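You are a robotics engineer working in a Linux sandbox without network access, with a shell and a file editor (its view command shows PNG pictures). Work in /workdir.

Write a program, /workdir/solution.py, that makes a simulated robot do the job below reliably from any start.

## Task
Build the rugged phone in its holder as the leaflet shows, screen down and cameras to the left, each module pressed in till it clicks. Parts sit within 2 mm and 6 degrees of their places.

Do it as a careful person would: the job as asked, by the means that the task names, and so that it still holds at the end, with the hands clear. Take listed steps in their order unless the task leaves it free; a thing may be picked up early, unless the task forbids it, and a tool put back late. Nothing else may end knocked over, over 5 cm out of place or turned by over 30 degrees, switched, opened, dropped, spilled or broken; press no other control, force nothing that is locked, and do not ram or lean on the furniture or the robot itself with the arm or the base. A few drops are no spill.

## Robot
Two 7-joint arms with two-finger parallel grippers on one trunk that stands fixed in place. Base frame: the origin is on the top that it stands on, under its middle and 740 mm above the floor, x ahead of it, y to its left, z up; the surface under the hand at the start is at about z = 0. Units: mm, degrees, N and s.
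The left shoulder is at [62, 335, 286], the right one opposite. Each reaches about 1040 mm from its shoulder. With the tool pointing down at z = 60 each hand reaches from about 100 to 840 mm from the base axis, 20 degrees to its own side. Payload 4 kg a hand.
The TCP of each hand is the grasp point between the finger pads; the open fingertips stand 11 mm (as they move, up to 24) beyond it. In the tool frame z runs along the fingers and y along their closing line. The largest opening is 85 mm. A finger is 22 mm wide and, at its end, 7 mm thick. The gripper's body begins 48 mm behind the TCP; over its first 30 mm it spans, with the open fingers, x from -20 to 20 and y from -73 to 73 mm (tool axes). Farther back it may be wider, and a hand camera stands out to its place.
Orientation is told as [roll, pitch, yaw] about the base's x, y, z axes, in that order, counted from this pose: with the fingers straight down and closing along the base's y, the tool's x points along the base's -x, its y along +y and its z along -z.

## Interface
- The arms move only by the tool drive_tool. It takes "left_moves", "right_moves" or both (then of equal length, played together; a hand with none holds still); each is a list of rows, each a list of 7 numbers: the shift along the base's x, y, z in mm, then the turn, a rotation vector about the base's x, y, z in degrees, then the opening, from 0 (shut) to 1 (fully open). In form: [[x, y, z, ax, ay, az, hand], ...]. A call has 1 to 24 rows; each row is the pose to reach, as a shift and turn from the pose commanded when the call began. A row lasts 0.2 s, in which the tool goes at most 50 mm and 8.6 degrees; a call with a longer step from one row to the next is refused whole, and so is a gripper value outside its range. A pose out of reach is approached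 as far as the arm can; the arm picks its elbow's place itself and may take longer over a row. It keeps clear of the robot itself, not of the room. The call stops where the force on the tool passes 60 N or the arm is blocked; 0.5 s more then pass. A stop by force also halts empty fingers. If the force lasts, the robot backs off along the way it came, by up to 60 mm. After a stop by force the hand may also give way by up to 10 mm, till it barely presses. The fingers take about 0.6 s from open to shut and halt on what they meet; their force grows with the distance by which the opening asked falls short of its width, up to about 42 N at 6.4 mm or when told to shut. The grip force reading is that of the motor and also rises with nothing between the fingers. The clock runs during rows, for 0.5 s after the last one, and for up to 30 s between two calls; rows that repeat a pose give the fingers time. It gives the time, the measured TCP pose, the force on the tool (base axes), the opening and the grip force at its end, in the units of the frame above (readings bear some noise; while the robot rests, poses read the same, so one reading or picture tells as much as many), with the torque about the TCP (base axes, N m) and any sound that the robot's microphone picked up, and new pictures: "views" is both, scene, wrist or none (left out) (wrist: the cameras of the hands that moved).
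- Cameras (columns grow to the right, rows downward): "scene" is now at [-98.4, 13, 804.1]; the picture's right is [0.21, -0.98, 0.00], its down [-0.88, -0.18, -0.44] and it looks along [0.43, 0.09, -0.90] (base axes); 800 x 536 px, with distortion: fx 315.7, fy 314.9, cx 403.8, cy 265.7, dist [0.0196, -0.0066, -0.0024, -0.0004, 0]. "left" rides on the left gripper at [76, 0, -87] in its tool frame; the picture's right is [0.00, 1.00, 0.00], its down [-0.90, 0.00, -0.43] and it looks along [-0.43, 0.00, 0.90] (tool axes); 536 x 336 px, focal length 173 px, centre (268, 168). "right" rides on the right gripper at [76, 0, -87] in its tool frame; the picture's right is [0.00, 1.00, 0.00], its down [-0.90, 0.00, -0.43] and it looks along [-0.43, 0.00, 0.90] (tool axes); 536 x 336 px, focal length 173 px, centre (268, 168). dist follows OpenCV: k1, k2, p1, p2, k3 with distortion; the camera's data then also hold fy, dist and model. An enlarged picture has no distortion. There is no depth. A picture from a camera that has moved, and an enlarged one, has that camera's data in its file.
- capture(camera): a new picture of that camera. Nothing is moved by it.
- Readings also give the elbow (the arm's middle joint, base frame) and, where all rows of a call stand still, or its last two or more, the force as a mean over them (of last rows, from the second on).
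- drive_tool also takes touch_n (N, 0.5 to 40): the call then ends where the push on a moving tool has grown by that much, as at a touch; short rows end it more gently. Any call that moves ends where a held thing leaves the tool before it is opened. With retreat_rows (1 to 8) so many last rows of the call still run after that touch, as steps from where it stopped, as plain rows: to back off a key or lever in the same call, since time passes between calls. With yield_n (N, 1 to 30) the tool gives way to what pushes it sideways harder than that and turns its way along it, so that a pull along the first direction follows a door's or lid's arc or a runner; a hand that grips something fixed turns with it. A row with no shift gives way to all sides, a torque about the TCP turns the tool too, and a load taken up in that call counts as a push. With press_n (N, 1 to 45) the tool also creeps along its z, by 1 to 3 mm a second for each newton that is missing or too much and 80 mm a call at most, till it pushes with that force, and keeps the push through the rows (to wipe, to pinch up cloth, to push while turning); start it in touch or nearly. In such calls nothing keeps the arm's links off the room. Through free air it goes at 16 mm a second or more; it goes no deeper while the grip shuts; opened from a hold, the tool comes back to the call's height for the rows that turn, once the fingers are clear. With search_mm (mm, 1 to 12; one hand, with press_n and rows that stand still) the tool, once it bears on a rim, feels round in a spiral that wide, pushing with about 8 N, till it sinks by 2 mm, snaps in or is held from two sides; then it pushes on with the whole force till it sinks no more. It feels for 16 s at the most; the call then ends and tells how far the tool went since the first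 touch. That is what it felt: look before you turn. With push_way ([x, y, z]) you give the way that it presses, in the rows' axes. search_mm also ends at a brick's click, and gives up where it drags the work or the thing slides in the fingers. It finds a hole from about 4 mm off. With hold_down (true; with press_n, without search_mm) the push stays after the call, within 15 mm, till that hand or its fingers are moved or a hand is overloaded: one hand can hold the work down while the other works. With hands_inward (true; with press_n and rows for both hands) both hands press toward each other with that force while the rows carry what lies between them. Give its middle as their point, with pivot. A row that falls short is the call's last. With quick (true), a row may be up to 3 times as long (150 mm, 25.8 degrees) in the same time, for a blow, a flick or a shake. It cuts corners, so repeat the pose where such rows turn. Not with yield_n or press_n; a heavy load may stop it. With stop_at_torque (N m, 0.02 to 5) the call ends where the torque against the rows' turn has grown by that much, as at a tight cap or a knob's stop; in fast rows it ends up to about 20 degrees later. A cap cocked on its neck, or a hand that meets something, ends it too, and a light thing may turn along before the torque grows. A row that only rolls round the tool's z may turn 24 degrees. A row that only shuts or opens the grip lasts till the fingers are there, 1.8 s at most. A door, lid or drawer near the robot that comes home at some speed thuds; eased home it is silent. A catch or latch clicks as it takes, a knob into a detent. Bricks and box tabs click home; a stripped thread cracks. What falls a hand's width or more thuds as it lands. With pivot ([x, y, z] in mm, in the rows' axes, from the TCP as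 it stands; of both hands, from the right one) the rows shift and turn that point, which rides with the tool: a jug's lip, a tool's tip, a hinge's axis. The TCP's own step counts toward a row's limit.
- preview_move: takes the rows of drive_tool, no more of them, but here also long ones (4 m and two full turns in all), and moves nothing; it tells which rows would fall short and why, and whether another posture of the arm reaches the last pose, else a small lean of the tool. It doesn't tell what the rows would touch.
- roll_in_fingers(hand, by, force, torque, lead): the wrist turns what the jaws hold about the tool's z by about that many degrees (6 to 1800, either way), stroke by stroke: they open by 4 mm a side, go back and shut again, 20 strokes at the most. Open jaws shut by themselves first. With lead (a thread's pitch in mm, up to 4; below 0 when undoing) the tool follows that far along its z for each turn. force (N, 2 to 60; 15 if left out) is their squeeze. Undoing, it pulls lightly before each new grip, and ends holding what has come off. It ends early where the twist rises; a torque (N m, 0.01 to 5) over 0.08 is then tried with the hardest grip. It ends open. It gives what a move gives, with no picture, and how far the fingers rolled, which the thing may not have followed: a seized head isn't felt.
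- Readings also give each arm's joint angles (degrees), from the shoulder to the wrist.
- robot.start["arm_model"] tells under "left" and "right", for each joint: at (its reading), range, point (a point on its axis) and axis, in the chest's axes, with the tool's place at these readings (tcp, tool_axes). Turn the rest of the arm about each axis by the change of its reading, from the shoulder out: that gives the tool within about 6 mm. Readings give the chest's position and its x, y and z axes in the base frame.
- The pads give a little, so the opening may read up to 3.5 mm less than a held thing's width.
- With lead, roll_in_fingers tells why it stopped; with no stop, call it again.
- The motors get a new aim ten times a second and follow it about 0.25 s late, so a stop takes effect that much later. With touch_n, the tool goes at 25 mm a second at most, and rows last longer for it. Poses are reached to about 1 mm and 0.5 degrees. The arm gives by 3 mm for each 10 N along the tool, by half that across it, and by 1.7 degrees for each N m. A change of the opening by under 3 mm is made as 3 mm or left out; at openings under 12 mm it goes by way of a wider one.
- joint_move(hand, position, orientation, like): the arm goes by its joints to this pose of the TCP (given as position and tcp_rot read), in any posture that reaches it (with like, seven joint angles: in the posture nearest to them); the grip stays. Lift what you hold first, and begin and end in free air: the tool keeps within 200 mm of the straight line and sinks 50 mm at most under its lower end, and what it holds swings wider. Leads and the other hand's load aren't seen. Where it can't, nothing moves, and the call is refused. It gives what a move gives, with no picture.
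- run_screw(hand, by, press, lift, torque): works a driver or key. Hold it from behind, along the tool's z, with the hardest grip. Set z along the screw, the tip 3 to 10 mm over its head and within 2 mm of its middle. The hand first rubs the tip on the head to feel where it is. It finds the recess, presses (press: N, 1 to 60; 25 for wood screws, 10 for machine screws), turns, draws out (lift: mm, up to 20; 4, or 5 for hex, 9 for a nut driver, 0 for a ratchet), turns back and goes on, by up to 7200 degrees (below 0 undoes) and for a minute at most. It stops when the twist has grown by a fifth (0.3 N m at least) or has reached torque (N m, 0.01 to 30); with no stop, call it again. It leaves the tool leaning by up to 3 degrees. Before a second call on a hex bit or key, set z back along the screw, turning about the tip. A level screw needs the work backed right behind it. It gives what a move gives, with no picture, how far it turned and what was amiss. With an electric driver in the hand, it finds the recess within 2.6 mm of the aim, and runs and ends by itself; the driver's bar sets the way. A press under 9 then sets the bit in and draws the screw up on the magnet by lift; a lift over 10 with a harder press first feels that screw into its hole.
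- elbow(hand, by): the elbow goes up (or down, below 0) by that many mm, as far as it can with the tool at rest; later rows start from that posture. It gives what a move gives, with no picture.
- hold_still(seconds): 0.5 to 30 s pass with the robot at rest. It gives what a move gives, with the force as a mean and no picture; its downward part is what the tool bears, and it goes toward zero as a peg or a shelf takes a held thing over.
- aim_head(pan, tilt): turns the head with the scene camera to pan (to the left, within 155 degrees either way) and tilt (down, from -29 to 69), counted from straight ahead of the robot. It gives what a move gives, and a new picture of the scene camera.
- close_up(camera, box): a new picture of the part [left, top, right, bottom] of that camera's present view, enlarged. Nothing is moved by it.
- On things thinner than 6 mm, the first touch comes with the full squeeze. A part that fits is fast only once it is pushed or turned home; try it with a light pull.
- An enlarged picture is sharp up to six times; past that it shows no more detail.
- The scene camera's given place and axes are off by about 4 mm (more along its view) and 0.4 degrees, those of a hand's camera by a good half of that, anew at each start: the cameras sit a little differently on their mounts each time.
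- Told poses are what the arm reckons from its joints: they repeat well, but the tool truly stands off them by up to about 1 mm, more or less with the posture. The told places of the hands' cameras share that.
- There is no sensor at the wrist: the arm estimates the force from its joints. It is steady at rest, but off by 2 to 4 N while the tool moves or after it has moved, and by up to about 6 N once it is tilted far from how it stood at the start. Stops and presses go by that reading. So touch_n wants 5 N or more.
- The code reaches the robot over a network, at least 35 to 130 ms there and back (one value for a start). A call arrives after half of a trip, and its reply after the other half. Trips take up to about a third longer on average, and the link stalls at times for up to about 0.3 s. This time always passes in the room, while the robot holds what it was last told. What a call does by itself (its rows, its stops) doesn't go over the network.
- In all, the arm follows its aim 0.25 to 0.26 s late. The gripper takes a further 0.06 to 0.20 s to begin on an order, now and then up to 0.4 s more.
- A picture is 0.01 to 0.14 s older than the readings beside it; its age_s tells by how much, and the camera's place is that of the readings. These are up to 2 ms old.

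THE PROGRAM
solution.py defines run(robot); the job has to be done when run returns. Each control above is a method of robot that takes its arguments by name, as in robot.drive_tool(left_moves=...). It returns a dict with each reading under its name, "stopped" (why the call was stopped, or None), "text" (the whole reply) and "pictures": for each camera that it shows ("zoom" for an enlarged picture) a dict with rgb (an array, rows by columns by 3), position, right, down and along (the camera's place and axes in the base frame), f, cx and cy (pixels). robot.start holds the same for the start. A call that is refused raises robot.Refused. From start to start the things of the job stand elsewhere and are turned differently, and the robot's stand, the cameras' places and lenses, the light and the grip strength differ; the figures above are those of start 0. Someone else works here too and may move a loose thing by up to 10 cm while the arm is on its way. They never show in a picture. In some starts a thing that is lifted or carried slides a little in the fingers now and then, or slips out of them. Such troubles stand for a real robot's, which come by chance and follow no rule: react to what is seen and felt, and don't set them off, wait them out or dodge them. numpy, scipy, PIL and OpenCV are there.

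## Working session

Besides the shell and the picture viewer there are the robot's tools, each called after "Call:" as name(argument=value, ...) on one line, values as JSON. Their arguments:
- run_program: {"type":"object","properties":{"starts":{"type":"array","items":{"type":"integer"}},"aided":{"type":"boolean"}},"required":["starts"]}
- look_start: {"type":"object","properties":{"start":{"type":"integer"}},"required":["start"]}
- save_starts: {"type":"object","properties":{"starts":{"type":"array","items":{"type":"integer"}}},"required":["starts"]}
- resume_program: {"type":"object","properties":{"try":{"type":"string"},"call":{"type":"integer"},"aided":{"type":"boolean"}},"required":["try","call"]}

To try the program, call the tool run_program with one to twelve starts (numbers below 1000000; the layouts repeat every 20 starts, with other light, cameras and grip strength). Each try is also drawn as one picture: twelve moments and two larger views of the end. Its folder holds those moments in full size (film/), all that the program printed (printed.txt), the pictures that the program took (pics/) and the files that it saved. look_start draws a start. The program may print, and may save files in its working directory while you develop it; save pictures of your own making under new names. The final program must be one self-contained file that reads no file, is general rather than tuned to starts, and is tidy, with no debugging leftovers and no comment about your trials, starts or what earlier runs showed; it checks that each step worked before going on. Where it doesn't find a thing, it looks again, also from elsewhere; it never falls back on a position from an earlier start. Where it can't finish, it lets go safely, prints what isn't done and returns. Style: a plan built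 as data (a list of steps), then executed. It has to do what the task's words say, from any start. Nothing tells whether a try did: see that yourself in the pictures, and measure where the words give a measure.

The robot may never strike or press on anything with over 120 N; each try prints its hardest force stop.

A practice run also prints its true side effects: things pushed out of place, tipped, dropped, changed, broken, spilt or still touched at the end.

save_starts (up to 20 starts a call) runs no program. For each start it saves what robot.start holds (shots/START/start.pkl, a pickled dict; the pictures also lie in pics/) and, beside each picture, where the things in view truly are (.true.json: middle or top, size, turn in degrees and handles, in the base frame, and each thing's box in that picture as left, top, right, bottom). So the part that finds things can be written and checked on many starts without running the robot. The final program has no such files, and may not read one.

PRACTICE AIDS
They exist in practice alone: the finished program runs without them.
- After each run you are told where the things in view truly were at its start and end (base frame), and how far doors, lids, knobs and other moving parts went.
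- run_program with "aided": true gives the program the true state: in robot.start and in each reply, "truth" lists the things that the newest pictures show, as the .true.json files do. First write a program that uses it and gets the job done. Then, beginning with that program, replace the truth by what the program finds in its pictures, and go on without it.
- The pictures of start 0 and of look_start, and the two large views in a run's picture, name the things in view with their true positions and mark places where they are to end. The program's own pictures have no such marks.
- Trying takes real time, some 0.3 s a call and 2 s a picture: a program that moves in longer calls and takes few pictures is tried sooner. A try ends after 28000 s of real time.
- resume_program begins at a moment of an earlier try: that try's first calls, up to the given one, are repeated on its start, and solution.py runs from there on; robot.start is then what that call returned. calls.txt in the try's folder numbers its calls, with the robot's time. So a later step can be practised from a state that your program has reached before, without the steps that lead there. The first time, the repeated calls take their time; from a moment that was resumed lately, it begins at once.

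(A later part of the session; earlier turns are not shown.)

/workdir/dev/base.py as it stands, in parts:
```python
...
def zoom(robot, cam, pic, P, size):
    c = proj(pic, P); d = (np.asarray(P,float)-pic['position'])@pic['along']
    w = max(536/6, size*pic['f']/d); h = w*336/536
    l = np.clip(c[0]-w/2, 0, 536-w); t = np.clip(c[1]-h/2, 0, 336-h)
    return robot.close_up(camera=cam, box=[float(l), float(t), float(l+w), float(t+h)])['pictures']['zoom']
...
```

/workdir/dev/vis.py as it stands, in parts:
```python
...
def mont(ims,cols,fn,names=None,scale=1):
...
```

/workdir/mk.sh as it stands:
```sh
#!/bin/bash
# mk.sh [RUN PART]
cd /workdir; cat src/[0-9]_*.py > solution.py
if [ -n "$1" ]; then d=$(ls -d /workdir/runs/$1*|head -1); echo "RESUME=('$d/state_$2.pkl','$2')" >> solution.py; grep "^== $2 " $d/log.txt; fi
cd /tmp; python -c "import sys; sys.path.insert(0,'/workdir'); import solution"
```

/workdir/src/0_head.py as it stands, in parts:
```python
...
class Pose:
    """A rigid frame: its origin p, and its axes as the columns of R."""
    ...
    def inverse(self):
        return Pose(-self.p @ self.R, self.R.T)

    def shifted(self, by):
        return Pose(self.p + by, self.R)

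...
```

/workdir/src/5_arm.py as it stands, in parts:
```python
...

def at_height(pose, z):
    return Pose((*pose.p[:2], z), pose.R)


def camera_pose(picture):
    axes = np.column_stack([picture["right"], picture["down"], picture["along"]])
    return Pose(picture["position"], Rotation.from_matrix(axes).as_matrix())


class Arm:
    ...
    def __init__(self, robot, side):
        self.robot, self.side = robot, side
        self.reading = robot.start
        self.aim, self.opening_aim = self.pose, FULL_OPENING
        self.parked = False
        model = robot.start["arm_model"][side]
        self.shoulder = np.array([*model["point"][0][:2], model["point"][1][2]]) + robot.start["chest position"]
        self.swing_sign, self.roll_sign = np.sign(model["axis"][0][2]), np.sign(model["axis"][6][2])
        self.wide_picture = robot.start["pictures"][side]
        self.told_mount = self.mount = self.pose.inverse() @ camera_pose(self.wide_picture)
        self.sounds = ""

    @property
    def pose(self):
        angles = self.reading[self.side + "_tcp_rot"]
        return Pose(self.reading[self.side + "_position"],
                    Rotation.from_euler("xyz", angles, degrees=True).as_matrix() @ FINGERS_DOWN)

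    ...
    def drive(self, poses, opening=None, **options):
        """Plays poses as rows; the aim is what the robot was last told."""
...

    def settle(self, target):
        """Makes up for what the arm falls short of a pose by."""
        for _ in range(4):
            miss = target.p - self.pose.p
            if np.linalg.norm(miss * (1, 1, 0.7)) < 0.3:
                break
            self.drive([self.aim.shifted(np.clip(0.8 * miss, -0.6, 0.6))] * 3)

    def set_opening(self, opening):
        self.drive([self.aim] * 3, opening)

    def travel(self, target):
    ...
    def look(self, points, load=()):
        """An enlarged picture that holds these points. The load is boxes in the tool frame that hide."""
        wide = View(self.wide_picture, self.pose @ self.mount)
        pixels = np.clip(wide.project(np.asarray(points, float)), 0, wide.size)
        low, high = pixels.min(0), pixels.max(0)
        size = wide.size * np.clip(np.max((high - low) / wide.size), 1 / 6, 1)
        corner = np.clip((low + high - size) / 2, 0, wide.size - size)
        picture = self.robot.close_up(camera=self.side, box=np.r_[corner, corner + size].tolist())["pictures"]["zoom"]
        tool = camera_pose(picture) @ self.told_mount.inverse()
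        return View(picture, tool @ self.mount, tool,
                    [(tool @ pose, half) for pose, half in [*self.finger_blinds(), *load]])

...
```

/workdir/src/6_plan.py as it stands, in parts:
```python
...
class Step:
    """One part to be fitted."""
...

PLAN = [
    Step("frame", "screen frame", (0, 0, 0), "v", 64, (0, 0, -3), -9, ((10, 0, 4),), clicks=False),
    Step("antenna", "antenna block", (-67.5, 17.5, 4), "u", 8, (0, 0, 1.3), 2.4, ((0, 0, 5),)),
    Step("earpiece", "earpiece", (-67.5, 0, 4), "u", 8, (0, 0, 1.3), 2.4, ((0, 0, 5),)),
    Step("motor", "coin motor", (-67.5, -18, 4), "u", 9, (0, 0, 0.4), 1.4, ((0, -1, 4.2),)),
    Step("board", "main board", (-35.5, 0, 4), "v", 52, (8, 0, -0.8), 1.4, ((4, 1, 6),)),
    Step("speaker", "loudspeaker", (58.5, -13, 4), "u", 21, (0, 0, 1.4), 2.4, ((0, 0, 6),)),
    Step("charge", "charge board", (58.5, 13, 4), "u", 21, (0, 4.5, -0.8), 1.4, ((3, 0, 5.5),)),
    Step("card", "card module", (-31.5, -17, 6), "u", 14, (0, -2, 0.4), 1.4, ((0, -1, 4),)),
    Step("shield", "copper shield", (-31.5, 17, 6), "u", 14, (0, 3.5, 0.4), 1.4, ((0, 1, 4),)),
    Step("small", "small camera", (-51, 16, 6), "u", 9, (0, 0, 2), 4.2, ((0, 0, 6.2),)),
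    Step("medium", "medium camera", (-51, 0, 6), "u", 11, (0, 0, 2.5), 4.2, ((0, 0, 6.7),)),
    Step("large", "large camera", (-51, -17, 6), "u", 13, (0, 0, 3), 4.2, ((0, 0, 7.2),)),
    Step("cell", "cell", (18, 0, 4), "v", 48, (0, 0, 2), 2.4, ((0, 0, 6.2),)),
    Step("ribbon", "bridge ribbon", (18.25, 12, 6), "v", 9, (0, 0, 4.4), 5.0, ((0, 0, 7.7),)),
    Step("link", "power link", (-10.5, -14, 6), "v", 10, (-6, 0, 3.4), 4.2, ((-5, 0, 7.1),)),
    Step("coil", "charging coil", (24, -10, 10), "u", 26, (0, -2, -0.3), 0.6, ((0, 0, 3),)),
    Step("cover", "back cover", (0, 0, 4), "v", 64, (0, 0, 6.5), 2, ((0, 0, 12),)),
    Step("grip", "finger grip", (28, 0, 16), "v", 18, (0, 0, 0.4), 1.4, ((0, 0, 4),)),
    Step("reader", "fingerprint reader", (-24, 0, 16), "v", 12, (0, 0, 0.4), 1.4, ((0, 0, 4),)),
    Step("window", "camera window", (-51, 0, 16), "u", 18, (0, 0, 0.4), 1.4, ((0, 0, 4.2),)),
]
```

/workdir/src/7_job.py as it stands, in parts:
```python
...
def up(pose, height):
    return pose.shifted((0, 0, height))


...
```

```bash
cd /workdir; cat src/7_job.py src/9_debug.py
```

```text
# ---------------------------------------------------------------- the job

TABLE_CENTRE, TABLE_REACH = np.array([300.0, 90.0]), np.array([300.0, 600.0])
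WIDE_TILE, FINE_TILE = (600, 800), (150, 250)
BED_HEIGHT, STAND_HEIGHT = 20.0, 13.0
HOVER, RELEASE_HEIGHT = 18.0, 1.5
STEP_BACK = 45.0
LONG_PART = 100.0
GOOD_SUPPORT = 0.6
ATTEMPTS = 4
PRESS_DEPTHS = (3, 6, 9, 12, 15, 18, 21)
PRESS_LIMIT = 47.0


def up(pose, height):
    return pose.shifted((0, 0, height))


def stepped_back(pose):
    """The tool drawn back so that its camera is nearly over what was under the fingers."""
    return pose.shifted(-STEP_BACK * pose.R[:, 0] * (1, 1, 0))


class Job:
    """What is known of the table, and the work on it."""

    def __init__(self, robot):
        self.arms = [Arm(robot, side) for side in ("left", "right")]
        self.places = {}
        self.phone = None
        self.built = moved(FACES["holder"], (0, 0, -BED_HEIGHT))

    # ---- finding things

    def nearest_arms(self, point):
        return sorted(self.arms, key=lambda arm: np.linalg.norm(arm.shoulder[:2] - point[:2]))

    def like_phone(self, model, pose):
        """Of the poses in which a part looks the same, the one that is turned most like the phone."""
        return pose @ Pose.level(0, 0, 0, wrap(pose.yaw - self.phone.yaw, model.symmetry) + self.phone.yaw - pose.yaw)

    def is_taken(self, point):
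        """Whether something else is known to lie there."""
        return any(np.all(np.abs(pose.inverse().apply(point)[:2]) < MODELS[name].half)
                   for name, pose in self.places.items())

    def assign(self, names, areas):
        """Notes the likeliest free place of each of these things. An area is pictures, centre and reach."""
        hits = [(score, name, pose) for name in names for views, centre, reach in areas for score, pose
                in candidates(MODELS[name], views, np.r_[centre, 0 if name in ("holder", "cover") else STAND_HEIGHT], reach)]
        for score, name, pose in sorted(hits, key=lambda hit: -hit[0]):
            if score > 0.3 and name not in self.places and not self.is_taken(pose.p):
                self.places[name] = pose

    def halves(self, tile):
        """Each half of the table, as its arm sees it."""
        reach = TABLE_REACH * (1, 0.62)
        centres = [TABLE_CENTRE + (0, np.sign(arm.shoulder[1])) * (TABLE_REACH - reach) for arm in self.arms]
        return [(arm.scan(centre, reach, tile), centre, reach) for arm, centre in zip(self.arms, centres)]

    def survey(self):
        for arm in self.arms:
            arm.park()
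        for arm in self.arms:
            arm.calibrate()
        halves = self.halves(WIDE_TILE)
        self.assign(["holder", "frame", "cover"], halves)
        mats = blue_mats([view for views, *_ in halves for view in views], np.r_[TABLE_CENTRE, 3], TABLE_REACH)
        self.assign([step.part for step in PLAN if step.part not in ("frame", "cover")],
                    [(self.nearest_arms(centre)[0].scan(centre, reach, FINE_TILE), centre, reach) for centre, reach in mats])
        if "holder" not in self.places:
            raise Trouble("the holder is not to be seen")
        holder = self.places["holder"]
        self.phone = Pose.level(*holder.p[:2], BED_HEIGHT, wrap(holder.yaw + 90, 180) - 90)

    def look_again(self, step, near, attempt):
        """Searches for a part round where it last was, and then all over the table."""
        for arm in self.arms:
            arm.park()
        if near is not None:
            arm, reach = self.nearest_arms(near.p)[attempt % 2 - 1], np.array([140.0, 140.0])
            self.assign([step.part], [(arm.scan(near.p[:2], reach, FINE_TILE), near.p[:2], reach)])
        if step.part not in self.places:
            self.assign([step.part], self.halves(FINE_TILE))
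        if step.part not in self.places:
            raise Trouble("it is not to be seen")

    # ---- choosing a hand

    def awkwardness(self, arm, pose):
        """How much a pose leans, strains the wrist, or nears the robot's columns and the leaflet."""
        pose = arm.within_reach(pose)
        radius, _, _, twist, *lean = arm.polar(pose)
        hand = pose.apply([(95, 0, -87), *[(30 * i, 65 * j, -60) for i in SIGNS for j in SIGNS]])
        links = np.linspace(arm.shoulder, arm.shoulder + arm.wrist(pose), 12)
        columns = np.array([other.shoulder[:2] for other in self.arms] + [(0, 0)])
        to_columns = np.linalg.norm(hand[:, None, :2] - columns, axis=2).min()
        to_mast = np.linalg.norm(links[:, :2], axis=1).min()
        behind = self.phone.inverse().apply(hand)[:, 1].max()
        return (5 * np.linalg.norm(lean) + abs(radius - 430) / 50 + abs(twist - 180) / 60 + max(0, abs(twist - 180) - 135)
                + 3 * max(0, 70 - to_columns) + 3 * max(0, 100 - to_mast) + max(0, behind - 130))

    def hands_for(self, step, part):
        """The arms and the two ways round of their hands, the best for carrying this part first."""
        def cost(option):
            arm, flip = option
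            ends = [pose @ step.grasp(flip) for pose in (part, self.seat_of(step))]
            return sum(self.awkwardness(arm, end) + 0.5 * self.awkwardness(arm, stepped_back(up(end, HOVER)))
                       for end in ends)

        return sorted([(arm, flip) for arm in self.arms for flip in (0, 180)], key=cost)

    def seat_of(self, step):
        return self.phone @ Pose(step.seat)

    # ---- one part

    def inspect(self, arm, flip, step, guess):
        """The pose of a loose part, from two close looks. The hand ends over it."""
        model, grasp = step.model, step.grasp(flip)
        vantage = stepped_back(up(guess, HOVER + 8) @ grasp)
        for other in self.arms:
            if other is not arm:
                other.park()
        arm.travel(arm.within_reach(at_height(vantage, TRAVEL_HEIGHT)))
        arm.go(arm.within_reach(vantage), step.width + 10)
        views = [arm.look(model.corners(guess, 12))]
        fine = max(0.35, model.size / 70)
        turns = np.linspace(-8, 8, 5) * min(1, 30 / model.radius) if model.symmetry > 1 else np.zeros(1)
        score, pose = search(model, views, guess.p, 14, guess.yaw + turns, fine)[0]
        pose, support = fit_level(model, pose, views[0], 2 * fine, (1.5, 1.5, 2, 1, 1, 3))
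        self.log("first", step, arm, views, pose, support, score)
        if support < GOOD_SUPPORT - 0.1:
            raise Missing("it is not where it was seen")
        arm.go(arm.within_reach(up(Pose.level(*pose.p[:2], guess.p[2], pose.yaw), HOVER) @ grasp))
        views.append(arm.look(model.corners(pose, 8)))
        pose, support = fit_height(model, pose, views, 15)
        self.log("second", step, arm, views, pose, support)
        if support < GOOD_SUPPORT:
            raise Missing("what lies there does not look like it")
        foot = min((0, STAND_HEIGHT, pose.p[2]), key=lambda z: abs(z - pose.p[2]) + 2.2 * (z == pose.p[2]))
        return levelled(pose, (0, 0, model.level), views[1], foot)

    def pick(self, arm, flip, step, part):
        """Grips a part and lifts it. Returns its pose in the tool frame."""
        grasp = arm.within_reach(part @ step.grasp(flip))
        arm.go(up(grasp, step.model.top + 5))
        arm.go(grasp, touch_n=12)
        arm.settle(grasp)
        arm.set_opening(step.width - 4)
        gripped = arm.holds(step.width)
        self.log("gripped", step, arm)
        if not gripped:
            arm.set_opening(step.width + 10)
            raise Missing("the fingers missed it")
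        tool = arm.pose
        upright = tool_pose(tool.p, *yaw_and_lean(tool)[:1], (0, yaw_and_lean(tool)[1][1]))
        arm.go(arm.within_reach(up(grasp, self.seat_of(step).p[2] + HOVER - part.p[2])), stride=15)
        return Pose((tool.inverse() @ part).p, upright.R.T @ part.R)

    def align_over_seat(self, arm, step, held):
        """Carries the part over its seat and measures both. Returns the part's pose in the tool frame."""
        model, phone = step.model, Model(self.built)
        load = [(held @ Pose((0, 0, model.top / 2)), np.r_[model.half, model.top / 2] + 1.5)]
        aside = -75 * self.phone.R[:, 1] if model.half[0] * 2 > LONG_PART else 0
        hover = up(self.seat_of(step), HOVER).shifted(aside) @ held.inverse()
        outline = [(80 * i, 35 * j, z) for i in SIGNS for j in SIGNS for z in (0, 14)]
        views = []
        for pose in (stepped_back(hover), hover):
            arm.go(arm.within_reach(pose))
            self.check_hold(arm, step)
            views.append(arm.look(self.phone.apply(outline), load))
        pose = self.phone
        if step is PLAN[0]:
            holder = search(MODELS["holder"], views[:1], pose.p - (0, 0, BED_HEIGHT), 12, pose.yaw + np.linspace(-4, 4, 9), 1)
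            pose = up(holder[0][1], BED_HEIGHT)
        pose, support = fit_level(phone, pose, views[0], 3, (1, 1, 0.6, 0.3, 0.3, 1))
        pose, support = fit_height(phone, pose, views, 2, (1, 1, 1, 0.3, 0.3, 1))
        self.log("phone", step, arm, views, pose, support, model=phone)
        if support < GOOD_SUPPORT:
            raise Trouble("the phone does not look as it should")
        self.phone = levelled(pose, step.seat, views[1], BED_HEIGHT)
        arm.go(arm.within_reach(up(self.seat_of(step), HOVER) @ held.inverse())) if np.any(aside) else None
        view = arm.look(model.corners(arm.pose @ held, 4))
        expected, middle = view.tool @ held, (0, 0, model.level)
        pose, support = fit_level(model, expected, view, 3)
        self.log("in hand", step, arm, [view], pose, support, (expected.inverse() @ pose, self.phone))
        if support < GOOD_SUPPORT - 0.1:
            raise Trouble("it cannot be made out between the fingers")
        return view.tool.inverse() @ slid_to_height(pose, middle, view, expected.apply(middle)[2])

    def check_hold(self, arm, step):
        if not arm.holds(step.width):
            raise Missing("it slipped out of the fingers")

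    def set_down(self, arm, step, held):
        """Lowers the part to its seat and lets go."""
        seat = self.seat_of(step)
        home = seat @ held.inverse()
        tips = home.apply((0, 0, tip_reach(step.width)))[2] - seat.p[2]
        release = up(home, max(RELEASE_HEIGHT, step.clear + 0.4 - tips))
        arm.go(up(release, 5))
        arm.go(release, stride=2.5)
        arm.settle(release)
        self.log("down", step, arm, extra=(release.inverse() @ arm.pose, release.p - home.p, arm.aim.p - release.p))
        arm.set_opening(step.width + 5)
        arm.go(arm.within_reach(up(arm.aim, HOVER - 2)), stride=8)

    def offset_from_seat(self, arm, step):
        """Looks at the part on its seat. Returns its pose and how far its corners are off sideways."""
        model, seat = step.model, self.seat_of(step)
        view = arm.look(model.corners(seat, 5))
        resting = up(seat, 1.0 if step.clicks else 0)
        pose, support = fit_level(model, resting, view, 3.5)
        pose = slid_to_height(pose, (0, 0, model.level), view, resting.p[2] + model.level)
        self.log("seated", step, arm, [view], pose, support, seat.inverse() @ pose)
        if support < GOOD_SUPPORT - 0.1:
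            raise Missing("it is not on its seat")
        off = seat.inverse() @ pose
        return pose, np.linalg.norm(off.p[:2]) + abs(np.radians(off.yaw)) * model.radius * 0.5

    def press(self, arm, flip, step):
        """Presses the part with the shut fingertips, harder and harder, till it clicks."""
        for point in step.presses:
            touch = arm.within_reach(self.seat_of(step) @ step.tool_at(point, 0, flip))
            arm.go(up(touch, 12), 0)
            arm.go(up(touch, 3))
            rest, arm.sounds, last = arm.push, "", not step.clicks
            for depth in PRESS_DEPTHS[0 if step.clicks else 1:]:
                arm.drive([up(touch, -depth)] * 2)
                self.log("press", step, arm, extra=(touch.inverse() @ arm.pose, arm.push - rest))
                if last or arm.push - rest > PRESS_LIMIT:
                    break
                last = "snap" in arm.sounds
            arm.go(up(touch, 12), stride=5)
            if "snap" in arm.sounds or not step.clicks:
                return
        raise Trouble("it did not click")

    def fit_part(self, step):
        last = self.places.get(step.part)
        for attempt in range(ATTEMPTS):
            try:
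                if step.part not in self.places:
                    self.look_again(step, last, attempt)
                last = self.like_phone(step.model, self.places.pop(step.part))
                arm, flip = self.hands_for(step, last)[0]
                part = self.inspect(arm, flip, step, last)
                held = self.pick(arm, flip, step, part)
                held = self.align_over_seat(arm, step, held)
                self.set_down(arm, step, held)
                pose, off = self.offset_from_seat(arm, step)
                if off > 1.5:
                    raise Trouble(f"it lies {off:.1f} mm beside its seat")
                self.press(arm, flip, step)
                self.built += moved(step.model.faces, step.seat)
                return
            except Missing as trouble:
                print(f"{step.title}: {trouble}")
        raise Trouble("it could not be fitted")

    def log(self, *args, **more):
        pass


class Missing(Trouble):
    """A part is not where it was thought to be."""


def run(robot):
    job, to_do = Job(robot), list(PLAN)
    try:
        job.survey()
        while to_do:
            job.fit_part(to_do[0])
            to_do.pop(0)
    except Trouble as trouble:
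        print(f"Stopped at the {to_do[0].title}: {trouble}. Not fitted:", ", ".join(step.title for step in to_do))
    for arm in job.arms:
        arm.park()


# ---- DEBUG
import pickle, time as _time
np.set_printoptions(precision=2, suppress=True, linewidth=200)
_LOG=[]; _F=open('log.txt','w'); _T0=_time.time()
def _p(*a):
    if _PRESS: _F.write('\n'); _PRESS.clear()
    print(*a,file=_F); _F.flush()
def _pack(v): return dict(png=cv2.imencode('.png',v.rgb)[1],f=v.f,cx=v.centre[0],cy=v.centre[1],p=v.camera.p,R=v.camera.R,blinds=[(b.p,b.R,h) for b,h in v.blinds])
def _s(x):
    if isinstance(x,Pose):
        r=turn_vector(x.R); return '[%.2f %.2f %.2f | %.1f %.1f %.1f]'%(*x.p,*r)
    if isinstance(x,tuple): return ' '.join(map(_s,x))
    if isinstance(x,float): return '%.2f'%x
    return str(x)
_PRESS=[]
def _log(self,tag,step,arm,views=(),pose=None,support=None,extra=None,model=None):
    r=arm.reading
    if tag=='press':
        _F.write(('%s press [%.1f %.1f] '%(step.part,*extra[0].p[:2]) if _PRESS[-1:]!=[step.part] else '')+'%.1f:%.0f%s '%(extra[0].p[2],extra[1],r.get('heard') or '')); _PRESS.append(step.part); return
    _p(f"{r['time_s']:.0f}",step.part,tag,arm.side[0],
       '' if pose is None else '(%.1f %.1f %.2f y%.1f t%.1f) s=%.2f'%(*pose.p,pose.yaw,pose.tilt,support),'' if extra is None else _s(extra),
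       '' if views else 'w%.1f g%.0f F%s'%(arm.opening,r[arm.side+'_finger_force'],np.array(r[arm.side+'_wrist_force'])),
       np.round(r[arm.side+'_joint angles']).astype(int) if tag in('gripped',) else '')
    if views:
        with open('views.pkl','ab') as f:
            pickle.dump(dict(tag=tag,part=step.part,side=arm.side,views=[_pack(v) for v in views],p=pose.p,R=pose.R,support=support,tool=(views[-1].tool.p,views[-1].tool.R),opening=arm.opening,faces=[tuple(vars(x).values()) for x in (model or step.model).faces]),f)
Job.log=_log
_survey=Job.survey
def _survey2(self):
    _survey(self)
    _p('survey',round(_time.time()-_T0),{n:(*np.round(p.p[:2]).astype(int).tolist(),round(p.yaw)) for n,p in self.places.items()})
Job.survey=_survey2
_assign=Job.assign
def _assign2(self,names,areas):
    with open('scans.pkl','ab') as f: pickle.dump(dict(names=names,areas=[([_pack(v) for v in V],c,r) for V,c,r in areas]),f)
    _assign(self,names,areas)
Job.assign=_assign2
_CALLS=[0]
_fit_part=Job.fit_part
def _fit_part2(self,step):
    P=lambda x:(x.p,x.R)
    pickle.dump(dict(call=_CALLS[0],phone=P(self.phone),places={n:P(x) for n,x in self.places.items()},start={k:v for k,v in self.arms[0].robot.start.items()},
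        arms=[dict(aim=P(a.aim),mount=P(a.mount),opening_aim=a.opening_aim,parked=a.parked,reading={k:v for k,v in a.reading.items() if k!='pictures'}) for a in self.arms]),open(f'state_{step.part}.pkl','wb'))
    _p('==',step.part,'call',_CALLS[0],'real',round(_time.time()-_T0))
    _fit_part(self,step)
Job.fit_part=_fit_part2
RESUME=None
_run=run
def run(robot):
    state=None
    if RESUME:
        state=pickle.load(open(RESUME[0],'rb')); _CALLS[0]=state['call']
        k=[s.part for s in PLAN].index(RESUME[1]); done=PLAN[:k]
        def restore(self):
            self.phone=Pose(*state['phone']); self.places={n:Pose(*x) for n,x in state['places'].items()}
            for a,d in zip(self.arms,state['arms']):
                a.aim=Pose(*d['aim']); a.mount=Pose(*d['mount']); a.opening_aim=d['opening_aim']; a.parked=d['parked']; a.reading=d['reading']
            for s in done: self.built+=moved(s.model.faces,s.seat)
        Job.survey=restore
        Job.fit_part=lambda self,step: None if step in done else _fit_part2(self,step)
    class Spy:
        start=state['start'] if state else robot.start
        def __getattr__(self,k):
            v=getattr(robot,k)
            if k=='Refused' or not callable(v): return v
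            def call(**a):
                _CALLS[0]+=1
                try: r=v(**a)
                except robot.Refused as e:
                    _p('REFUSED',k,str(e)[:300]); raise
                if r.get('stopped') or 'reach' in r['text'] or 'short' in r['text']: _p('STOPPED',k,r['stopped'],'|',r['text'].split('\n')[-1][:300])
                if r.get('heard') and (r['heard']!='snap' or 'press' not in [f.name for f in __import__('traceback').extract_stack()]): _p('HEARD',r['heard'],'call',_CALLS[0])
                return r
            return call
    _run(Spy())
```

```bash
cd /workdir; cat dev/lib.py dev/show.py; ls dev; ls shots | head -30; ls start0 start0/pics; cat runs/011_start15/log.txt | cut -c1-220
```

```text
import glob,pickle,sys
for _f in sorted(glob.glob('/workdir/src/[0-4]_*.py')): exec(compile(open(_f).read(),_f,'exec'))
from vis import save,mont
np.set_printoptions(precision=2, suppress=True, linewidth=170)
def toldcam(p): return Pose(p['position'],np.c_[p['right'],p['down'],p['along']])
def toolof(p): return Pose(p['tcp'],p['R'])
def overlay(v,P,scale=1,col=(255,0,255)):
    im=cv2.resize(v.rgb,None,fx=scale,fy=scale,interpolation=cv2.INTER_CUBIC)
    for q in v.project(P)*scale:
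        if abs(q).max()<5000: cv2.circle(im,(int((q[0]-.5)*16),int((q[1]-.5)*16)),14,col,-1,cv2.LINE_AA,4)
    return im
def mounts(S):
    M={}
    for h in('left','right'):
        F=S['fingers_'+h]; told=toolof(F[0]).inverse()@toldcam(F[0])
        V=[View(p,told) for p in F]
        M[h],sup=calibrate_mount(V,[p['w'] for p in F])
        d=told.inverse()@M[h]
        print(h,'told',told.p,'fit',M[h].p,turn_vector(d.R),sup)
    return M
def unpack(d): return View(d,Pose(d['p'],d['R']),None,[(Pose(p,R),h) for p,R,h in d['blinds']])
def unpack2(d): return View(dict(d,rgb=cv2.imdecode(d['png'],1)),Pose(d['p'],d['R']),None,[(Pose(p,R),h) for p,R,h in d['blinds']])
def records(run,name='views.pkl'):
    path=glob.glob(f'/workdir/runs/{run}*/{name}')[0]; out=[]
    with open(path,'rb') as f:
        while True:
            try: out.append(pickle.load(f))
            except EOFError: return out
def crop(v,im,P,scale,m=14):
    q=v.project(P)*scale; lo=np.clip(q.min(0)-m*scale,0,None).astype(int); hi=(q.max(0)+m*scale).astype(int)
    return im[lo[1]:hi[1],lo[0]:hi[0]]
from lib import *
run=sys.argv[1]; ims=[];names=[]
R=records(run); S=int(sys.argv[2])
for spec in sys.argv[3:]:
    part,tag,*opt=spec.split(':')
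    for r in R:
        if part in(r['part'],'*') and r['tag'].startswith(tag):
            m=Model([Face(*f) for f in r['faces']]) if r['tag']=='phone' else MODELS[r['part']]; pose=Pose(r['p'],r['R'])
            for v in map(unpack2,r['views'][-1:] if 'l' in opt else r['views']):
                try: P=pose.apply(visible_edges(m,pose,v)[0])
                except Trouble: P=pose.apply(m.edges[0])
                im=overlay(v,P if 'n' not in opt else P[:0],2)
                if 'f' not in opt: im=crop(v,im,m.corners(pose),2,22)
                k=S/max(im.shape[:2]); ims.append(cv2.resize(im,None,fx=k,fy=k,interpolation=cv2.INTER_AREA if k<1 else cv2.INTER_CUBIC)); names.append(f"{r['part']} {r['tag']} {r['support']:.2f}")
mont(ims,min(len(ims),max(1,1500//S)),'../pics/a.png',names)
b2.py
base.py
bundle.py
det.py
fit.py
frame_cams.pkl
layouts.py
lib.py
localcams.pkl
m1.py
m2.py
m3.py
m4.py
m5.py
plansim.py
show.py
t1.py
t2.py
t3.py
t4.py
vis.py
0
1
10
11
12
13
14
15
16
17
18
19
2
3
4
5
6
7
8
9
start0:
pics

start0/pics:
000_left.json
000_left.png
000_right.json
000_right.png
000_scene.json
000_scene.png
survey 69 {'holder': (373, 33, 89), 'frame': (257, 83, -93), 'cover': (474, 9, -104), 'grip': (392, -304, 64), 'motor': (360, 270, 0), 'coil': (287, -219, 64), 'link': (418, 207, -96), 'large': (422, 266, -6), 'window': 
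== frame call 22 real 69
69 frame first r (256.3 84.8 12.95 y-93.9 t0.2) s=0.98 0.72  
71 frame second r (256.3 84.8 13.11 y-93.9 t0.1) s=0.99   
79 frame gripped r   w64.0 g18 F[-0.8 -2.   0.1] [ 64  42  -1 104   1  34  20]
82 frame phone r (373.6 30.3 19.08 y-89.9 t0.1) s=0.87   
84 frame in hand r (372.5 31.4 38.48 y-90.2 t1.1) s=0.99 [0.02 -0.53 0.65 | -1.1 0.1 -0.1] [373.02 30.97 20.00 | 0.0 0.0 -89.9]  
91 frame down r  [-0.09 0.25 -0.20 | 0.1 -0.0 -0.1] [0.  0.  1.5] [-0.56  0.78 -0.57] w64.0 g19 F[-0.5 -3.1  0.4] 
94 frame seated r (373.3 30.6 20.00 y-89.9 t1.3) s=1.00 [0.36 0.30 0.00 | -0.0 1.3 0.1]  
frame press [0.3 0.1] -0.9:15 
== antenna call 54 real 109
109 antenna first l (483.3 261.6 13.84 y-101.2 t0.3) s=1.00 0.82  
110 antenna second l (483.0 261.6 13.01 y-101.2 t0.3) s=0.99   
119 antenna gripped l   w8.2 g20 F[-2.1 -1.7 -0.6] [  9  38   0 110  -1  32   3]
124 antenna phone l (372.8 30.2 20.33 y-90.0 t0.3) s=0.99   
124 antenna in hand l (389.9 98.7 42.55 y-90.1 t0.2) s=0.97 [0.23 0.17 0.06 | -0.3 -0.1 -0.2] [372.51 30.21 20.00 | -0.0 -0.0 -90.0]  
131 antenna down l  [0.79 0.26 0.30 | -0.0 -0.2 0.1] [0.  0.  1.5] [0.67 0.57 0.07] w8.2 g19 F[-0.6 -1.9  0.8] 
133 antenna seated l (389.9 97.2 25.00 y-89.9 t0.2) s=0.76 [0.50 -0.12 1.00 | -0.1 0.2 0.1]  
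antenna press [-0.1 0.7] -0.8:8 0.2:14snap 0.4:20 
== earpiece call 89 real 146
145 earpiece first l (425.0 318.0 13.59 y-101.6 t0.3) s=1.00 0.93  
146 earpiece second l (424.9 318.0 13.01 y-101.5 t0.7) s=0.83   
154 earpiece gripped l   w8.2 g33 F[-0.4 -0.6  0. ] [  2  34   0 121  -1  25  11]
158 earpiece phone l (372.9 29.7 20.76 y-90.1 t0.5) s=0.98   
158 earpiece in hand l (372.6 97.1 42.32 y-90.6 t0.4) s=0.87 [0.30 0.38 -0.05 | -0.0 -0.1 -0.4] [372.25 29.74 20.00 | -0.0 -0.0 -90.1]  
165 earpiece down l  [0.10 -0.32 0.58 | 0.2 -0.0 -0.0] [0.   0.   1.68] [ 0.14 -0.31 -0.38] w8.2 g32 F[-0.5 -1.4  0.6] 
168 earpiece seated l (371.6 97.6 25.00 y-89.8 t0.2) s=1.00 [-0.37 -0.73 1.00 | 0.2 0.1 0.3]  
earpiece press [0.7 -0.1] -0.8:9 -0.6:16 -0.4:22 0.6:27snap 0.7:32 
== motor call 124 real 182
181 motor first l (359.4 270.2 13.65 y-90.0 t0.0) s=1.00 0.96  
182 motor second l (359.2 270.3 12.87 y-90.0 t0.7) s=0.71   
190 motor gripped l   w9.0 g28 F[-1.7 -1.5 -0.5] [ 11  31   0 133  -1  17 -10]
195 motor phone l (372.8 29.7 20.59 y-89.9 t0.3) s=0.98   
195 motor in hand l (353.9 97.9 42.11 y-90.0 t0.7) s=0.95 [-0.37 0.21 -0.03 | -0.7 -0.0 -0.0] [372.35 29.70 20.00 | 0.0 0.0 -89.9]  
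199 motor down l  [-0.22 -0.15 -0.01 | -0.2 -0.2 0.1] [0.  0.  1.5] [ 0.26 -0.12  0.16] w9.0 g28 F[-1.1 -2.  -1. ] 
201 motor seated l (354.2 96.9 25.00 y-89.9 t1.0) s=1.00 [0.27 -0.06 1.00 | -1.0 0.1 0.0]  
motor press [0.3 0.2] -0.1:6snap 0.1:14 
== board call 154 real 211
218 board first r (400.5 -191.7 12.80 y-116.6 t0.4) s=0.94 0.73  
219 board second r (400.5 -191.8 12.83 y-116.6 t0.4) s=0.87   
223 board gripped r   w50.3 g18 F[ 0.8 -1.5  4.5] [ 20  34  -1 122   1  24  42]
STOPPED drive_tool stopped in row 2 (right hand): the held thing left the tool; the commanded pose is now the measured one | stopped in row 2 (right hand): the held thing left the tool; the commanded pose is now the meas
```

View /workdir/start0/pics/000_scene.png

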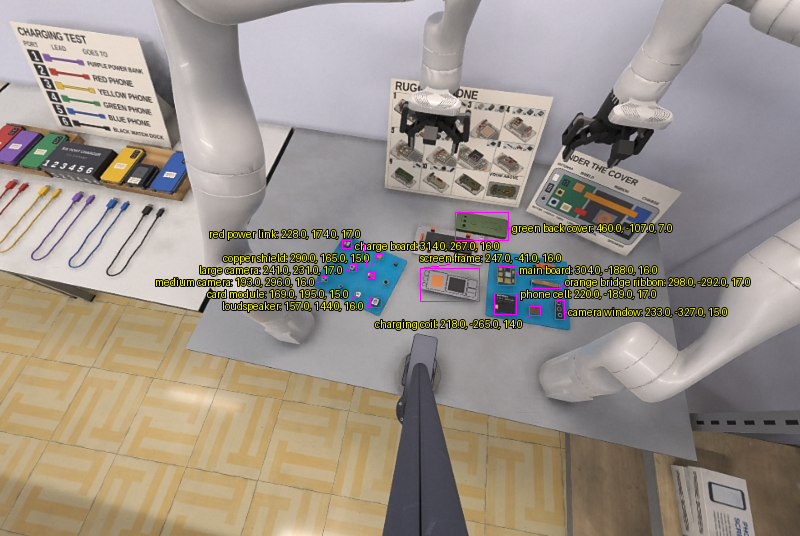

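```bash
cd /workdir; ls -la pics | head -60; ls runs/002_start0 runs/002_start0/pics | head -60; cat dev/vis.py; cat dev/layouts.py; cat dev/plansim.py
```

```text
total 19124
drwxr-xr-x 2 agent agent    4096 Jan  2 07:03 .
drwxr-xr-x 9 agent agent    4096 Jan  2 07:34 ..
-rw-r--r-- 1 agent agent 1329848 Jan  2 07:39 a.png
-rw-r--r-- 1 agent agent 1434798 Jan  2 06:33 b.png
-rw-r--r-- 1 agent agent 3009822 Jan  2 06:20 c.png
-rw-r--r-- 1 agent agent 4602660 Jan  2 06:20 d.png
-rw-r--r-- 1 agent agent 4102633 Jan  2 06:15 m0.png
-rw-r--r-- 1 agent agent 4030264 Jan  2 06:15 m1.png
-rw-r--r-- 1 agent agent 1053927 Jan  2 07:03 top.png
runs/002_start0:
calls.txt
film
film.png
pics
printed.txt
solution.py

runs/002_start0/pics:
000_left.json
000_left.png
000_right.json
000_right.png
000_scene.json
000_scene.png
001_zoom.json
001_zoom.png
002_zoom.json
002_zoom.png
003_zoom.json
003_zoom.png
004_zoom.json
004_zoom.png
005_zoom.json
005_zoom.png
006_zoom.json
006_zoom.png
007_zoom.json
007_zoom.png
008_zoom.json
008_zoom.png
009_zoom.json
009_zoom.png
import numpy as np, cv2, json
def load(path):
    d=json.load(open(path.replace('.png','.json')))
    for k in ['position','right','down','along']: d[k]=np.array(d[k],float)
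    d['rgb']=cv2.imread(path)[:,:,::-1].copy(); return d
def proj(pic,P):
    d=np.asarray(P,float)-pic['position']; z=d@pic['along']
    x=(d@pic['right'])/z; y=(d@pic['down'])/z
    if 'dist' in pic:
        k1,k2,p1,p2,k3=pic['dist']; r2=x*x+y*y; k=1+k1*r2+k2*r2*r2+k3*r2**3
        x,y=x*k+2*p1*x*y+p2*(r2+2*x*x), y*k+p1*(r2+2*y*y)+2*p2*x*y
    return np.stack([pic['cx']+pic['f']*x, pic['cy']+pic.get('fy',pic['f'])*y],-1)
def ortho(pic,c,yaw,z,w,h,res=0.1):
    a=np.radians(yaw); u=np.array([np.cos(a),np.sin(a),0]); v=np.array([-np.sin(a),np.cos(a),0])
    xs=(np.arange(int(w/res))+.5)*res-w/2; ys=h/2-(np.arange(int(h/res))+.5)*res
    P=np.array([c[0],c[1],z])+xs[None,:,None]*u+ys[:,None,None]*v
    q=proj(pic,P).astype(np.float32)-0.5
    return cv2.remap(pic['rgb'],q[...,0],q[...,1],cv2.INTER_CUBIC)
def grid(im,res,step=10):
    im=im.copy(); H,W=im.shape[:2]
    for k in range(-30,31):
        x=int(W/2+k*step/res); y=int(H/2-k*step/res)
        if 0<=x<W: cv2.line(im,(x,0),(x,8),(255,0,0),1); cv2.putText(im,str(k*step),(x+2,18),0,0.4,(255,0,0))
        if 0<=y<H: cv2.line(im,(0,y),(8,y),(255,0,0),1); cv2.putText(im,str(k*step),(10,y+4),0,0.4,(255,0,0))
    return im
def save(path,im): cv2.imwrite(path,np.ascontiguousarray(im[:,:,::-1]))
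import pickle
def mont(ims,cols,fn,names=None,scale=1):
    o=[]
    H=max(i.shape[0] for i in ims);W=max(i.shape[1] for i in ims)
    for k,im in enumerate(ims):
        b=np.zeros((H,W,3),np.uint8); b[:im.shape[0],:im.shape[1]]=im if im.ndim==3 else im[...,None]
        if scale!=1: b=cv2.resize(b,None,fx=scale,fy=scale,interpolation=cv2.INTER_AREA if scale<1 else cv2.INTER_CUBIC)
        if names: cv2.putText(b,str(names[k]),(5,b.shape[0]-6),0,0.5,(255,0,0))
        o.append(b)
    while len(o)%cols: o.append(o[0]*0)
    save(fn,np.vstack([np.hstack(o[i:i+cols]) for i in range(0,len(o),cols)]))
import json, numpy as np
def truth(s):
    T={}
    for c in ['scene','left','right']:
        d=json.load(open(f'/workdir/shots/{s}/pics/000_{c}.true.json'))
        for t in d['things']: T[t['name']]=np.array([*t['centre'][:2],t['yaw']])
    return T
def fit(A,B):
    a=A.mean(0);b=B.mean(0);H=(A-a).T@(B-b)
    th=np.arctan2(H[0,1]-H[1,0],H[0,0]+H[1,1]);R=np.array([[np.cos(th),-np.sin(th)],[np.sin(th),np.cos(th)]])
    return R,b-R@a,np.degrees(th)
LM=['antenna block','card module','charge board','copper shield','earpiece','fingerprint reader','large camera','loudspeaker','medium camera','red power link','small camera','vibration coin motor']
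RM=['main board','phone cell','charging coil','orange bridge ribbon','camera window','orange finger grip']
def full():
    T=[truth(s) for s in range(20)]
    T[0]['orange finger grip']=np.array([350,-291,-88.])
    for G in (LM,RM):
        M={n:T[0][n] for n in G if n in T[0]}
        for it in range(3):
            acc={}
            for t in T:
                c=[n for n in M if n in t]
                R,o,th=fit(np.array([t[n][:2] for n in c]),np.array([M[n][:2] for n in c]))
                for n in G:
                    if n in t: acc.setdefault(n,[]).append([*(R@t[n][:2]+o),t[n][2]+th])
            M={n:np.mean(v,0) for n,v in acc.items()}
        for t in T:
            c=[n for n in M if n in t]
            R,o,th=fit(np.array([M[n][:2] for n in c]),np.array([t[n][:2] for n in c]))
            for n in G: t[n]=np.array([*(R@M[n][:2]+o),M[n][2]+th])
    return T
if __name__=='__main__':
    T=full()
    for s,t in enumerate(T):
        o=[]
        for n,p in t.items():
            dl=np.hypot(p[0]-60,p[1]-330);dr=np.hypot(p[0]-60,p[1]+330)
            own=dl if n in LM else dr
            if own<245: o.append(f"{n.split()[0] if n.split()[0] not in('orange','red') else n.split()[-1]}:{dl:.0f}/{dr:.0f}"+('!!' if max(dl,dr)>720 else ''))
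        print(s,' '.join(o))
import glob,pickle,sys
for _f in sorted(glob.glob('/workdir/src/[0-7]_*.py')): exec(compile(open(_f).read(),_f,'exec'))
import layouts
from det import NAME
TR=layouts.full()
class R: pass
for s in range(20):
    r=R(); r.start=pickle.load(open(f'/workdir/shots/{s}/start.pkl','rb'))
    j=Job(r); t=TR[s]
    f=t['screen frame']; c=t['green back cover']
    yaw=(f[2]+c[2])/2
    # holder roughly
    v=turn((0,0,yaw))[:2,1]; u=turn((0,0,yaw))[:2,0]
    h=f[:2]+v*125
    j.phone=Pose.level(*h,20,yaw)
    o=[]
    for st in PLAN:
        p=t[NAME[st.part]]; part=j.like_phone(st.model,Pose.level(*p[:2],0 if st.part=='cover' else 13,p[2]))
        arm,flip=j.hands_for(st,part)[0]
        g=arm.within_reach(part@st.grasp(flip)); a=arm.within_reach(stepped_back(up(part,26)@st.grasp(flip)))
        pl=arm.polar(g); aw=j.awkwardness(arm,part@st.grasp(flip)); aw2=j.awkwardness(arm,stepped_back(up(part,26)@st.grasp(flip)))
        sp=j.awkwardness(arm,j.seat_of(st)@st.grasp(flip))
        if max(aw,aw2,sp)>12: o.append(f"{st.part}:{arm.side[0]} r{pl[0]:.0f} tw{pl[3]:.0f} l{pl[4]:.0f},{pl[5]:.0f} [{aw:.0f} {aw2:.0f} {sp:.0f}]")
    print(s,round(yaw),'; '.join(o))
```

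```bash
cd /workdir; python - <<'E'
import glob,cv2,sys
sys.path.insert(0,'dev')
from vis import *
fs=sorted(glob.glob('runs/002_start0/pics/*zoom.png'))
ims=[cv2.imread(f)[:,:,::-1] for f in fs]
print([i.shape for i in ims])
mont(ims,4,'pics/a.png',[f[-12:] for f in fs],0.45)
E
```

```text
[(538, 800, 3), (538, 800, 3), (538, 800, 3), (538, 800, 3), (538, 800, 3), (336, 536, 3), (336, 536, 3), (336, 536, 3), (336, 536, 3)]
```

View /workdir/pics/a.png

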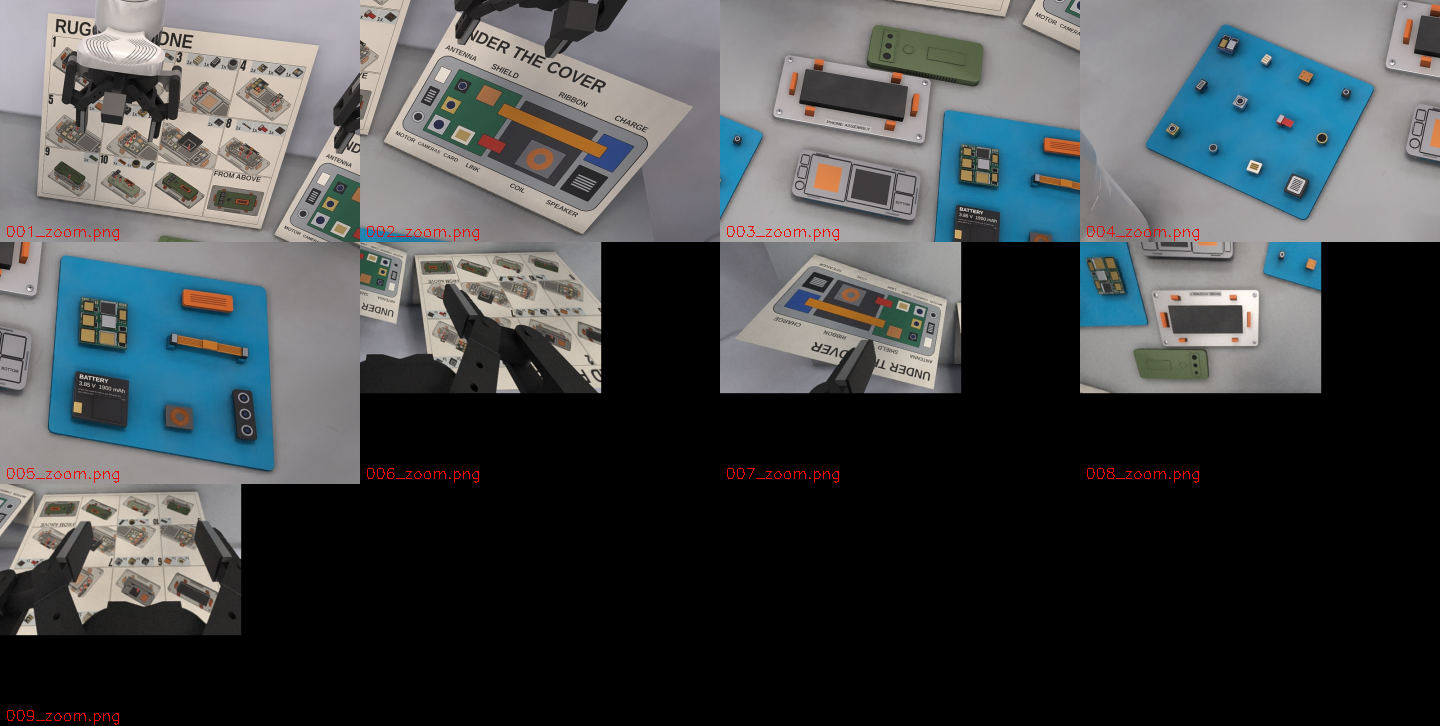

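```bash
cd /workdir; cp -r src src_ctx3; python - <<'E'
import re
p='src/5_arm.py'; s=open(p).read()
s=s.replace('''        self.told_mount = self.mount = self.pose.inverse() @ camera_pose(self.wide_picture)
''','''        self.mount = self.pose.inverse() @ camera_pose(self.wide_picture)
        self.told_mounts = {}
''')
s=s.replace('''        tool = camera_pose(picture) @ self.told_mount.inverse()
''','''        self.told_mounts[self.reading["time_s"]] = self.pose.inverse() @ camera_pose(picture)
        tool = camera_pose(picture) @ mean_pose(self.told_mounts.values()).inverse()
''')
a=s.index('    def settle('); b=s.index('    def set_opening')
s=s[:a]+'''    def settle(self, target):
        """Eases onto a pose with small bobs that free the joints, and makes up for what it misses by."""
        aim = self.aim
        for _ in range(4):
            self.drive([up(aim, height) for height in (2, 0, 1.2, 0, 0.6, 0, 0)])
            miss = target.p - self.pose.p
            if np.linalg.norm(miss[:2]) < 0.35 and abs(miss[2]) < 0.45:
                break
            aim = aim.shifted(np.clip(0.7 * miss, -0.6, 0.6))

'''+s[b:]
s=s.replace('''def at_height(''','''def up(pose, height):
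    return pose.shifted((0, 0, height))


def at_height(''')
open(p,'w').write(s)
p='src/0_head.py'; s=open(p).read()
s=s.rstrip('\n')+'''


def mean_pose(poses):
    return Pose(np.mean([pose.p for pose in poses], axis=0),
                Rotation.from_matrix([pose.R for pose in poses]).mean().as_matrix())


'''
open(p,'w').write(s)
p='src/7_job.py'; s=open(p).read()
s=s.replace('''def up(pose, height):
    return pose.shifted((0, 0, height))


''','')
s=s.replace("(3, 6, 9, 12, 15, 18, 21)","(3, 6, 9, 12, 15, 18, 21, 24, 27)")
open(p,'w').write(s)
p='src/6_plan.py'; s=open(p).read()
a=s.index('PLAN = [')
s=s[:a]+'''PLAN = [
    Step("frame", "screen frame", (0, 0, 0), "v", 64, (0, 0, -3), -9, ((10, 0, 4),), clicks=False),
    Step("antenna", "antenna block", (-67.5, 17.5, 4), "u", 8, (0, 0, 1.0), 2.4, ((0, 0, 5),)),
    Step("earpiece", "earpiece", (-67.5, 0, 4), "u", 8, (0, 0, 1.0), 2.4, ((0, 0, 5),)),
    Step("motor", "coin motor", (-67.5, -18, 4), "u", 9, (0, 0, 0.2), 1.4, ((0, -1, 4.2),)),
    Step("board", "main board", (-35.5, 0, 4), "v", 52, (8, 0, -1.8), 1.4, ((4, 1, 6),)),
    Step("speaker", "loudspeaker", (58.5, -13, 4), "u", 21, (0, 0, 1.2), 2.4, ((0, 0, 6),)),
    Step("charge", "charge board", (58.5, 13, 4), "u", 21, (0, 0, -1.8), 2.4, ((3, 0, 5.5),)),
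    Step("card", "card module", (-31.5, -17, 6), "u", 14, (0, -2, 0.2), 1.4, ((0, -1, 4),)),
    Step("shield", "copper shield", (-31.5, 17, 6), "u", 14, (0, 3.5, 0.2), 1.4, ((0, 1, 4),)),
    Step("small", "small camera", (-51, 16, 6), "u", 9, (0, 0, 1.2), 4.2, ((0, 0, 6.2),)),
    Step("medium", "medium camera", (-51, 0, 6), "u", 11, (0, 0, 1.7), 4.2, ((0, 0, 6.7),)),
    Step("large", "large camera", (-51, -17, 6), "u", 13, (0, 0, 2.2), 4.2, ((0, 0, 7.2),)),
    Step("cell", "cell", (18, 0, 4), "v", 48, (0, 0, 1.5), 2.4, ((0, 0, 6.2),)),
    Step("ribbon", "bridge ribbon", (18.25, 12, 6), "v", 9, (0, 0, 3.8), 5.0, ((0, 0, 7.7),)),
    Step("link", "power link", (-10.5, -14, 6), "v", 10, (-6, 0, 3.0), 4.2, ((-5, 0, 7.1),)),
    Step("coil", "charging coil", (24, -10, 10), "u", 26, (0, -2, -1.3), 1.4, ((0, 0, 3),)),
    Step("cover", "back cover", (0, 0, 4), "v", 64, (0, 0, 6.5), 2, ((0, 0, 12),)),
    Step("grip", "finger grip", (28, 0, 16), "v", 18, (0, 0, 0.2), 1.4, ((0, 0, 4),)),
    Step("reader", "fingerprint reader", (-24, 0, 16), "v", 12, (0, 0, 0.2), 1.4, ((0, 0, 4),)),
    Step("window", "camera window", (-51, 0, 16), "u", 18, (0, 0, 0.2), 1.4, ((0, 0, 4.2),)),
]


'''
open(p,'w').write(s)
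p='src/9_debug.py'; s=open(p).read()
s=s.replace("opening_aim=a.opening_aim,","opening_aim=a.opening_aim,told={k:P(v) for k,v in a.told_mounts.items()},")
s=s.replace("a.opening_aim=d['opening_aim'];","a.opening_aim=d['opening_aim']; a.told_mounts={k:Pose(*v) for k,v in d['told'].items()};")
open(p,'w').write(s)
E
./mk.sh; tail -5 runs/011_start15/calls.txt | cut -c1-300
```

```text
163 221.4 s drive_tool
164 223.0 s drive_tool
165 223.8 s drive_tool
166 225.1 s drive_tool
167 229.4 s joint_move
```

Call:
run_program(starts=[15])

```text
start 15: the program ran to its end; ended at 764 s after 588 calls; force stops 0; side effects: none; picture: runs/015_start15/film.png
truly, at the start (base frame, mm): screen frame middle [256.0, 85.0, 16.0], turned -94.0 degrees; vibration coin motor middle [360.0, 270.0, 15.0], turned -99.0 degrees; earpiece middle [425.0, 318.0, 16.0], turned -101.0 degrees; antenna block middle [483.0, 261.0, 16.0], turned -101.0 degrees; main board middle [400.0, -192.0, 16.0], turned -117.0 degrees; charge board middle [487.0, 313.0, 16.0], turned -90.0 degrees; loudspeaker middle [352.0, 167.0, 16.0], turned -93.0 degrees; copper shield middle [480.0, 209.0, 15.0], turned -96.0 degrees; card module middle [356.0, 218.0, 15.0], turned -89.0 degrees; large camera middle [422.0, 266.0, 17.0], turned -95.0 degrees; medium camera middle [364.0, 322.0, 16.0], turned -102.0 degrees; phone cell middle [326.0, -153.0, 17.0], turned -118.0 degrees; charging coil middle [287.0, -219.0, 14.0], turned -115.0 degrees; red power link middle [417.0, 208.0, 17.0], turned -95.0 degrees; orange bridge ribbon middle [345.0, -281.0, 17.0], turned -119.0 degrees; green back cover middle [473.0, 10.0, 7.0], turned -103.0 degrees
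truly, at the end (base frame, mm): screen frame middle [373.0, 30.0, 23.0], turned -90.0 degrees; vibration coin motor middle [355.0, 97.0, 26.0], turned -99.0 degrees; earpiece middle [373.0, 97.0, 27.0], turned -91.0 degrees; antenna block middle [391.0, 97.0, 27.0], turned -90.0 degrees; main board middle [373.0, 65.0, 27.0], turned -90.0 degrees; charge board middle [386.0, -29.0, 27.0], turned -91.0 degrees; loudspeaker middle [360.0, -29.0, 27.0], turned -91.0 degrees; copper shield middle [390.0, 61.0, 27.0], turned -90.0 degrees; card module middle [356.0, 61.0, 27.0], turned -90.0 degrees; large camera middle [356.0, 81.0, 29.0], turned -90.0 degrees; medium camera middle [373.0, 81.0, 29.0], turned -89.0 degrees; phone cell middle [373.0, 12.0, 28.0], turned -90.0 degrees; red power link middle [359.0, 40.0, 29.0], turned -91.0 degrees; green back cover middle [373.0, 30.0, 31.0], turned -90.0 degrees; camera window middle [271.0, -280.0, 15.0], turned -113.0 degrees; fingerprint reader middle [414.0, 162.0, 15.0], turned -100.0 degrees
Stopped at the finger grip: it lies 1.6 mm beside its seat. Not fitted: finger grip, fingerprint reader, camera window
```

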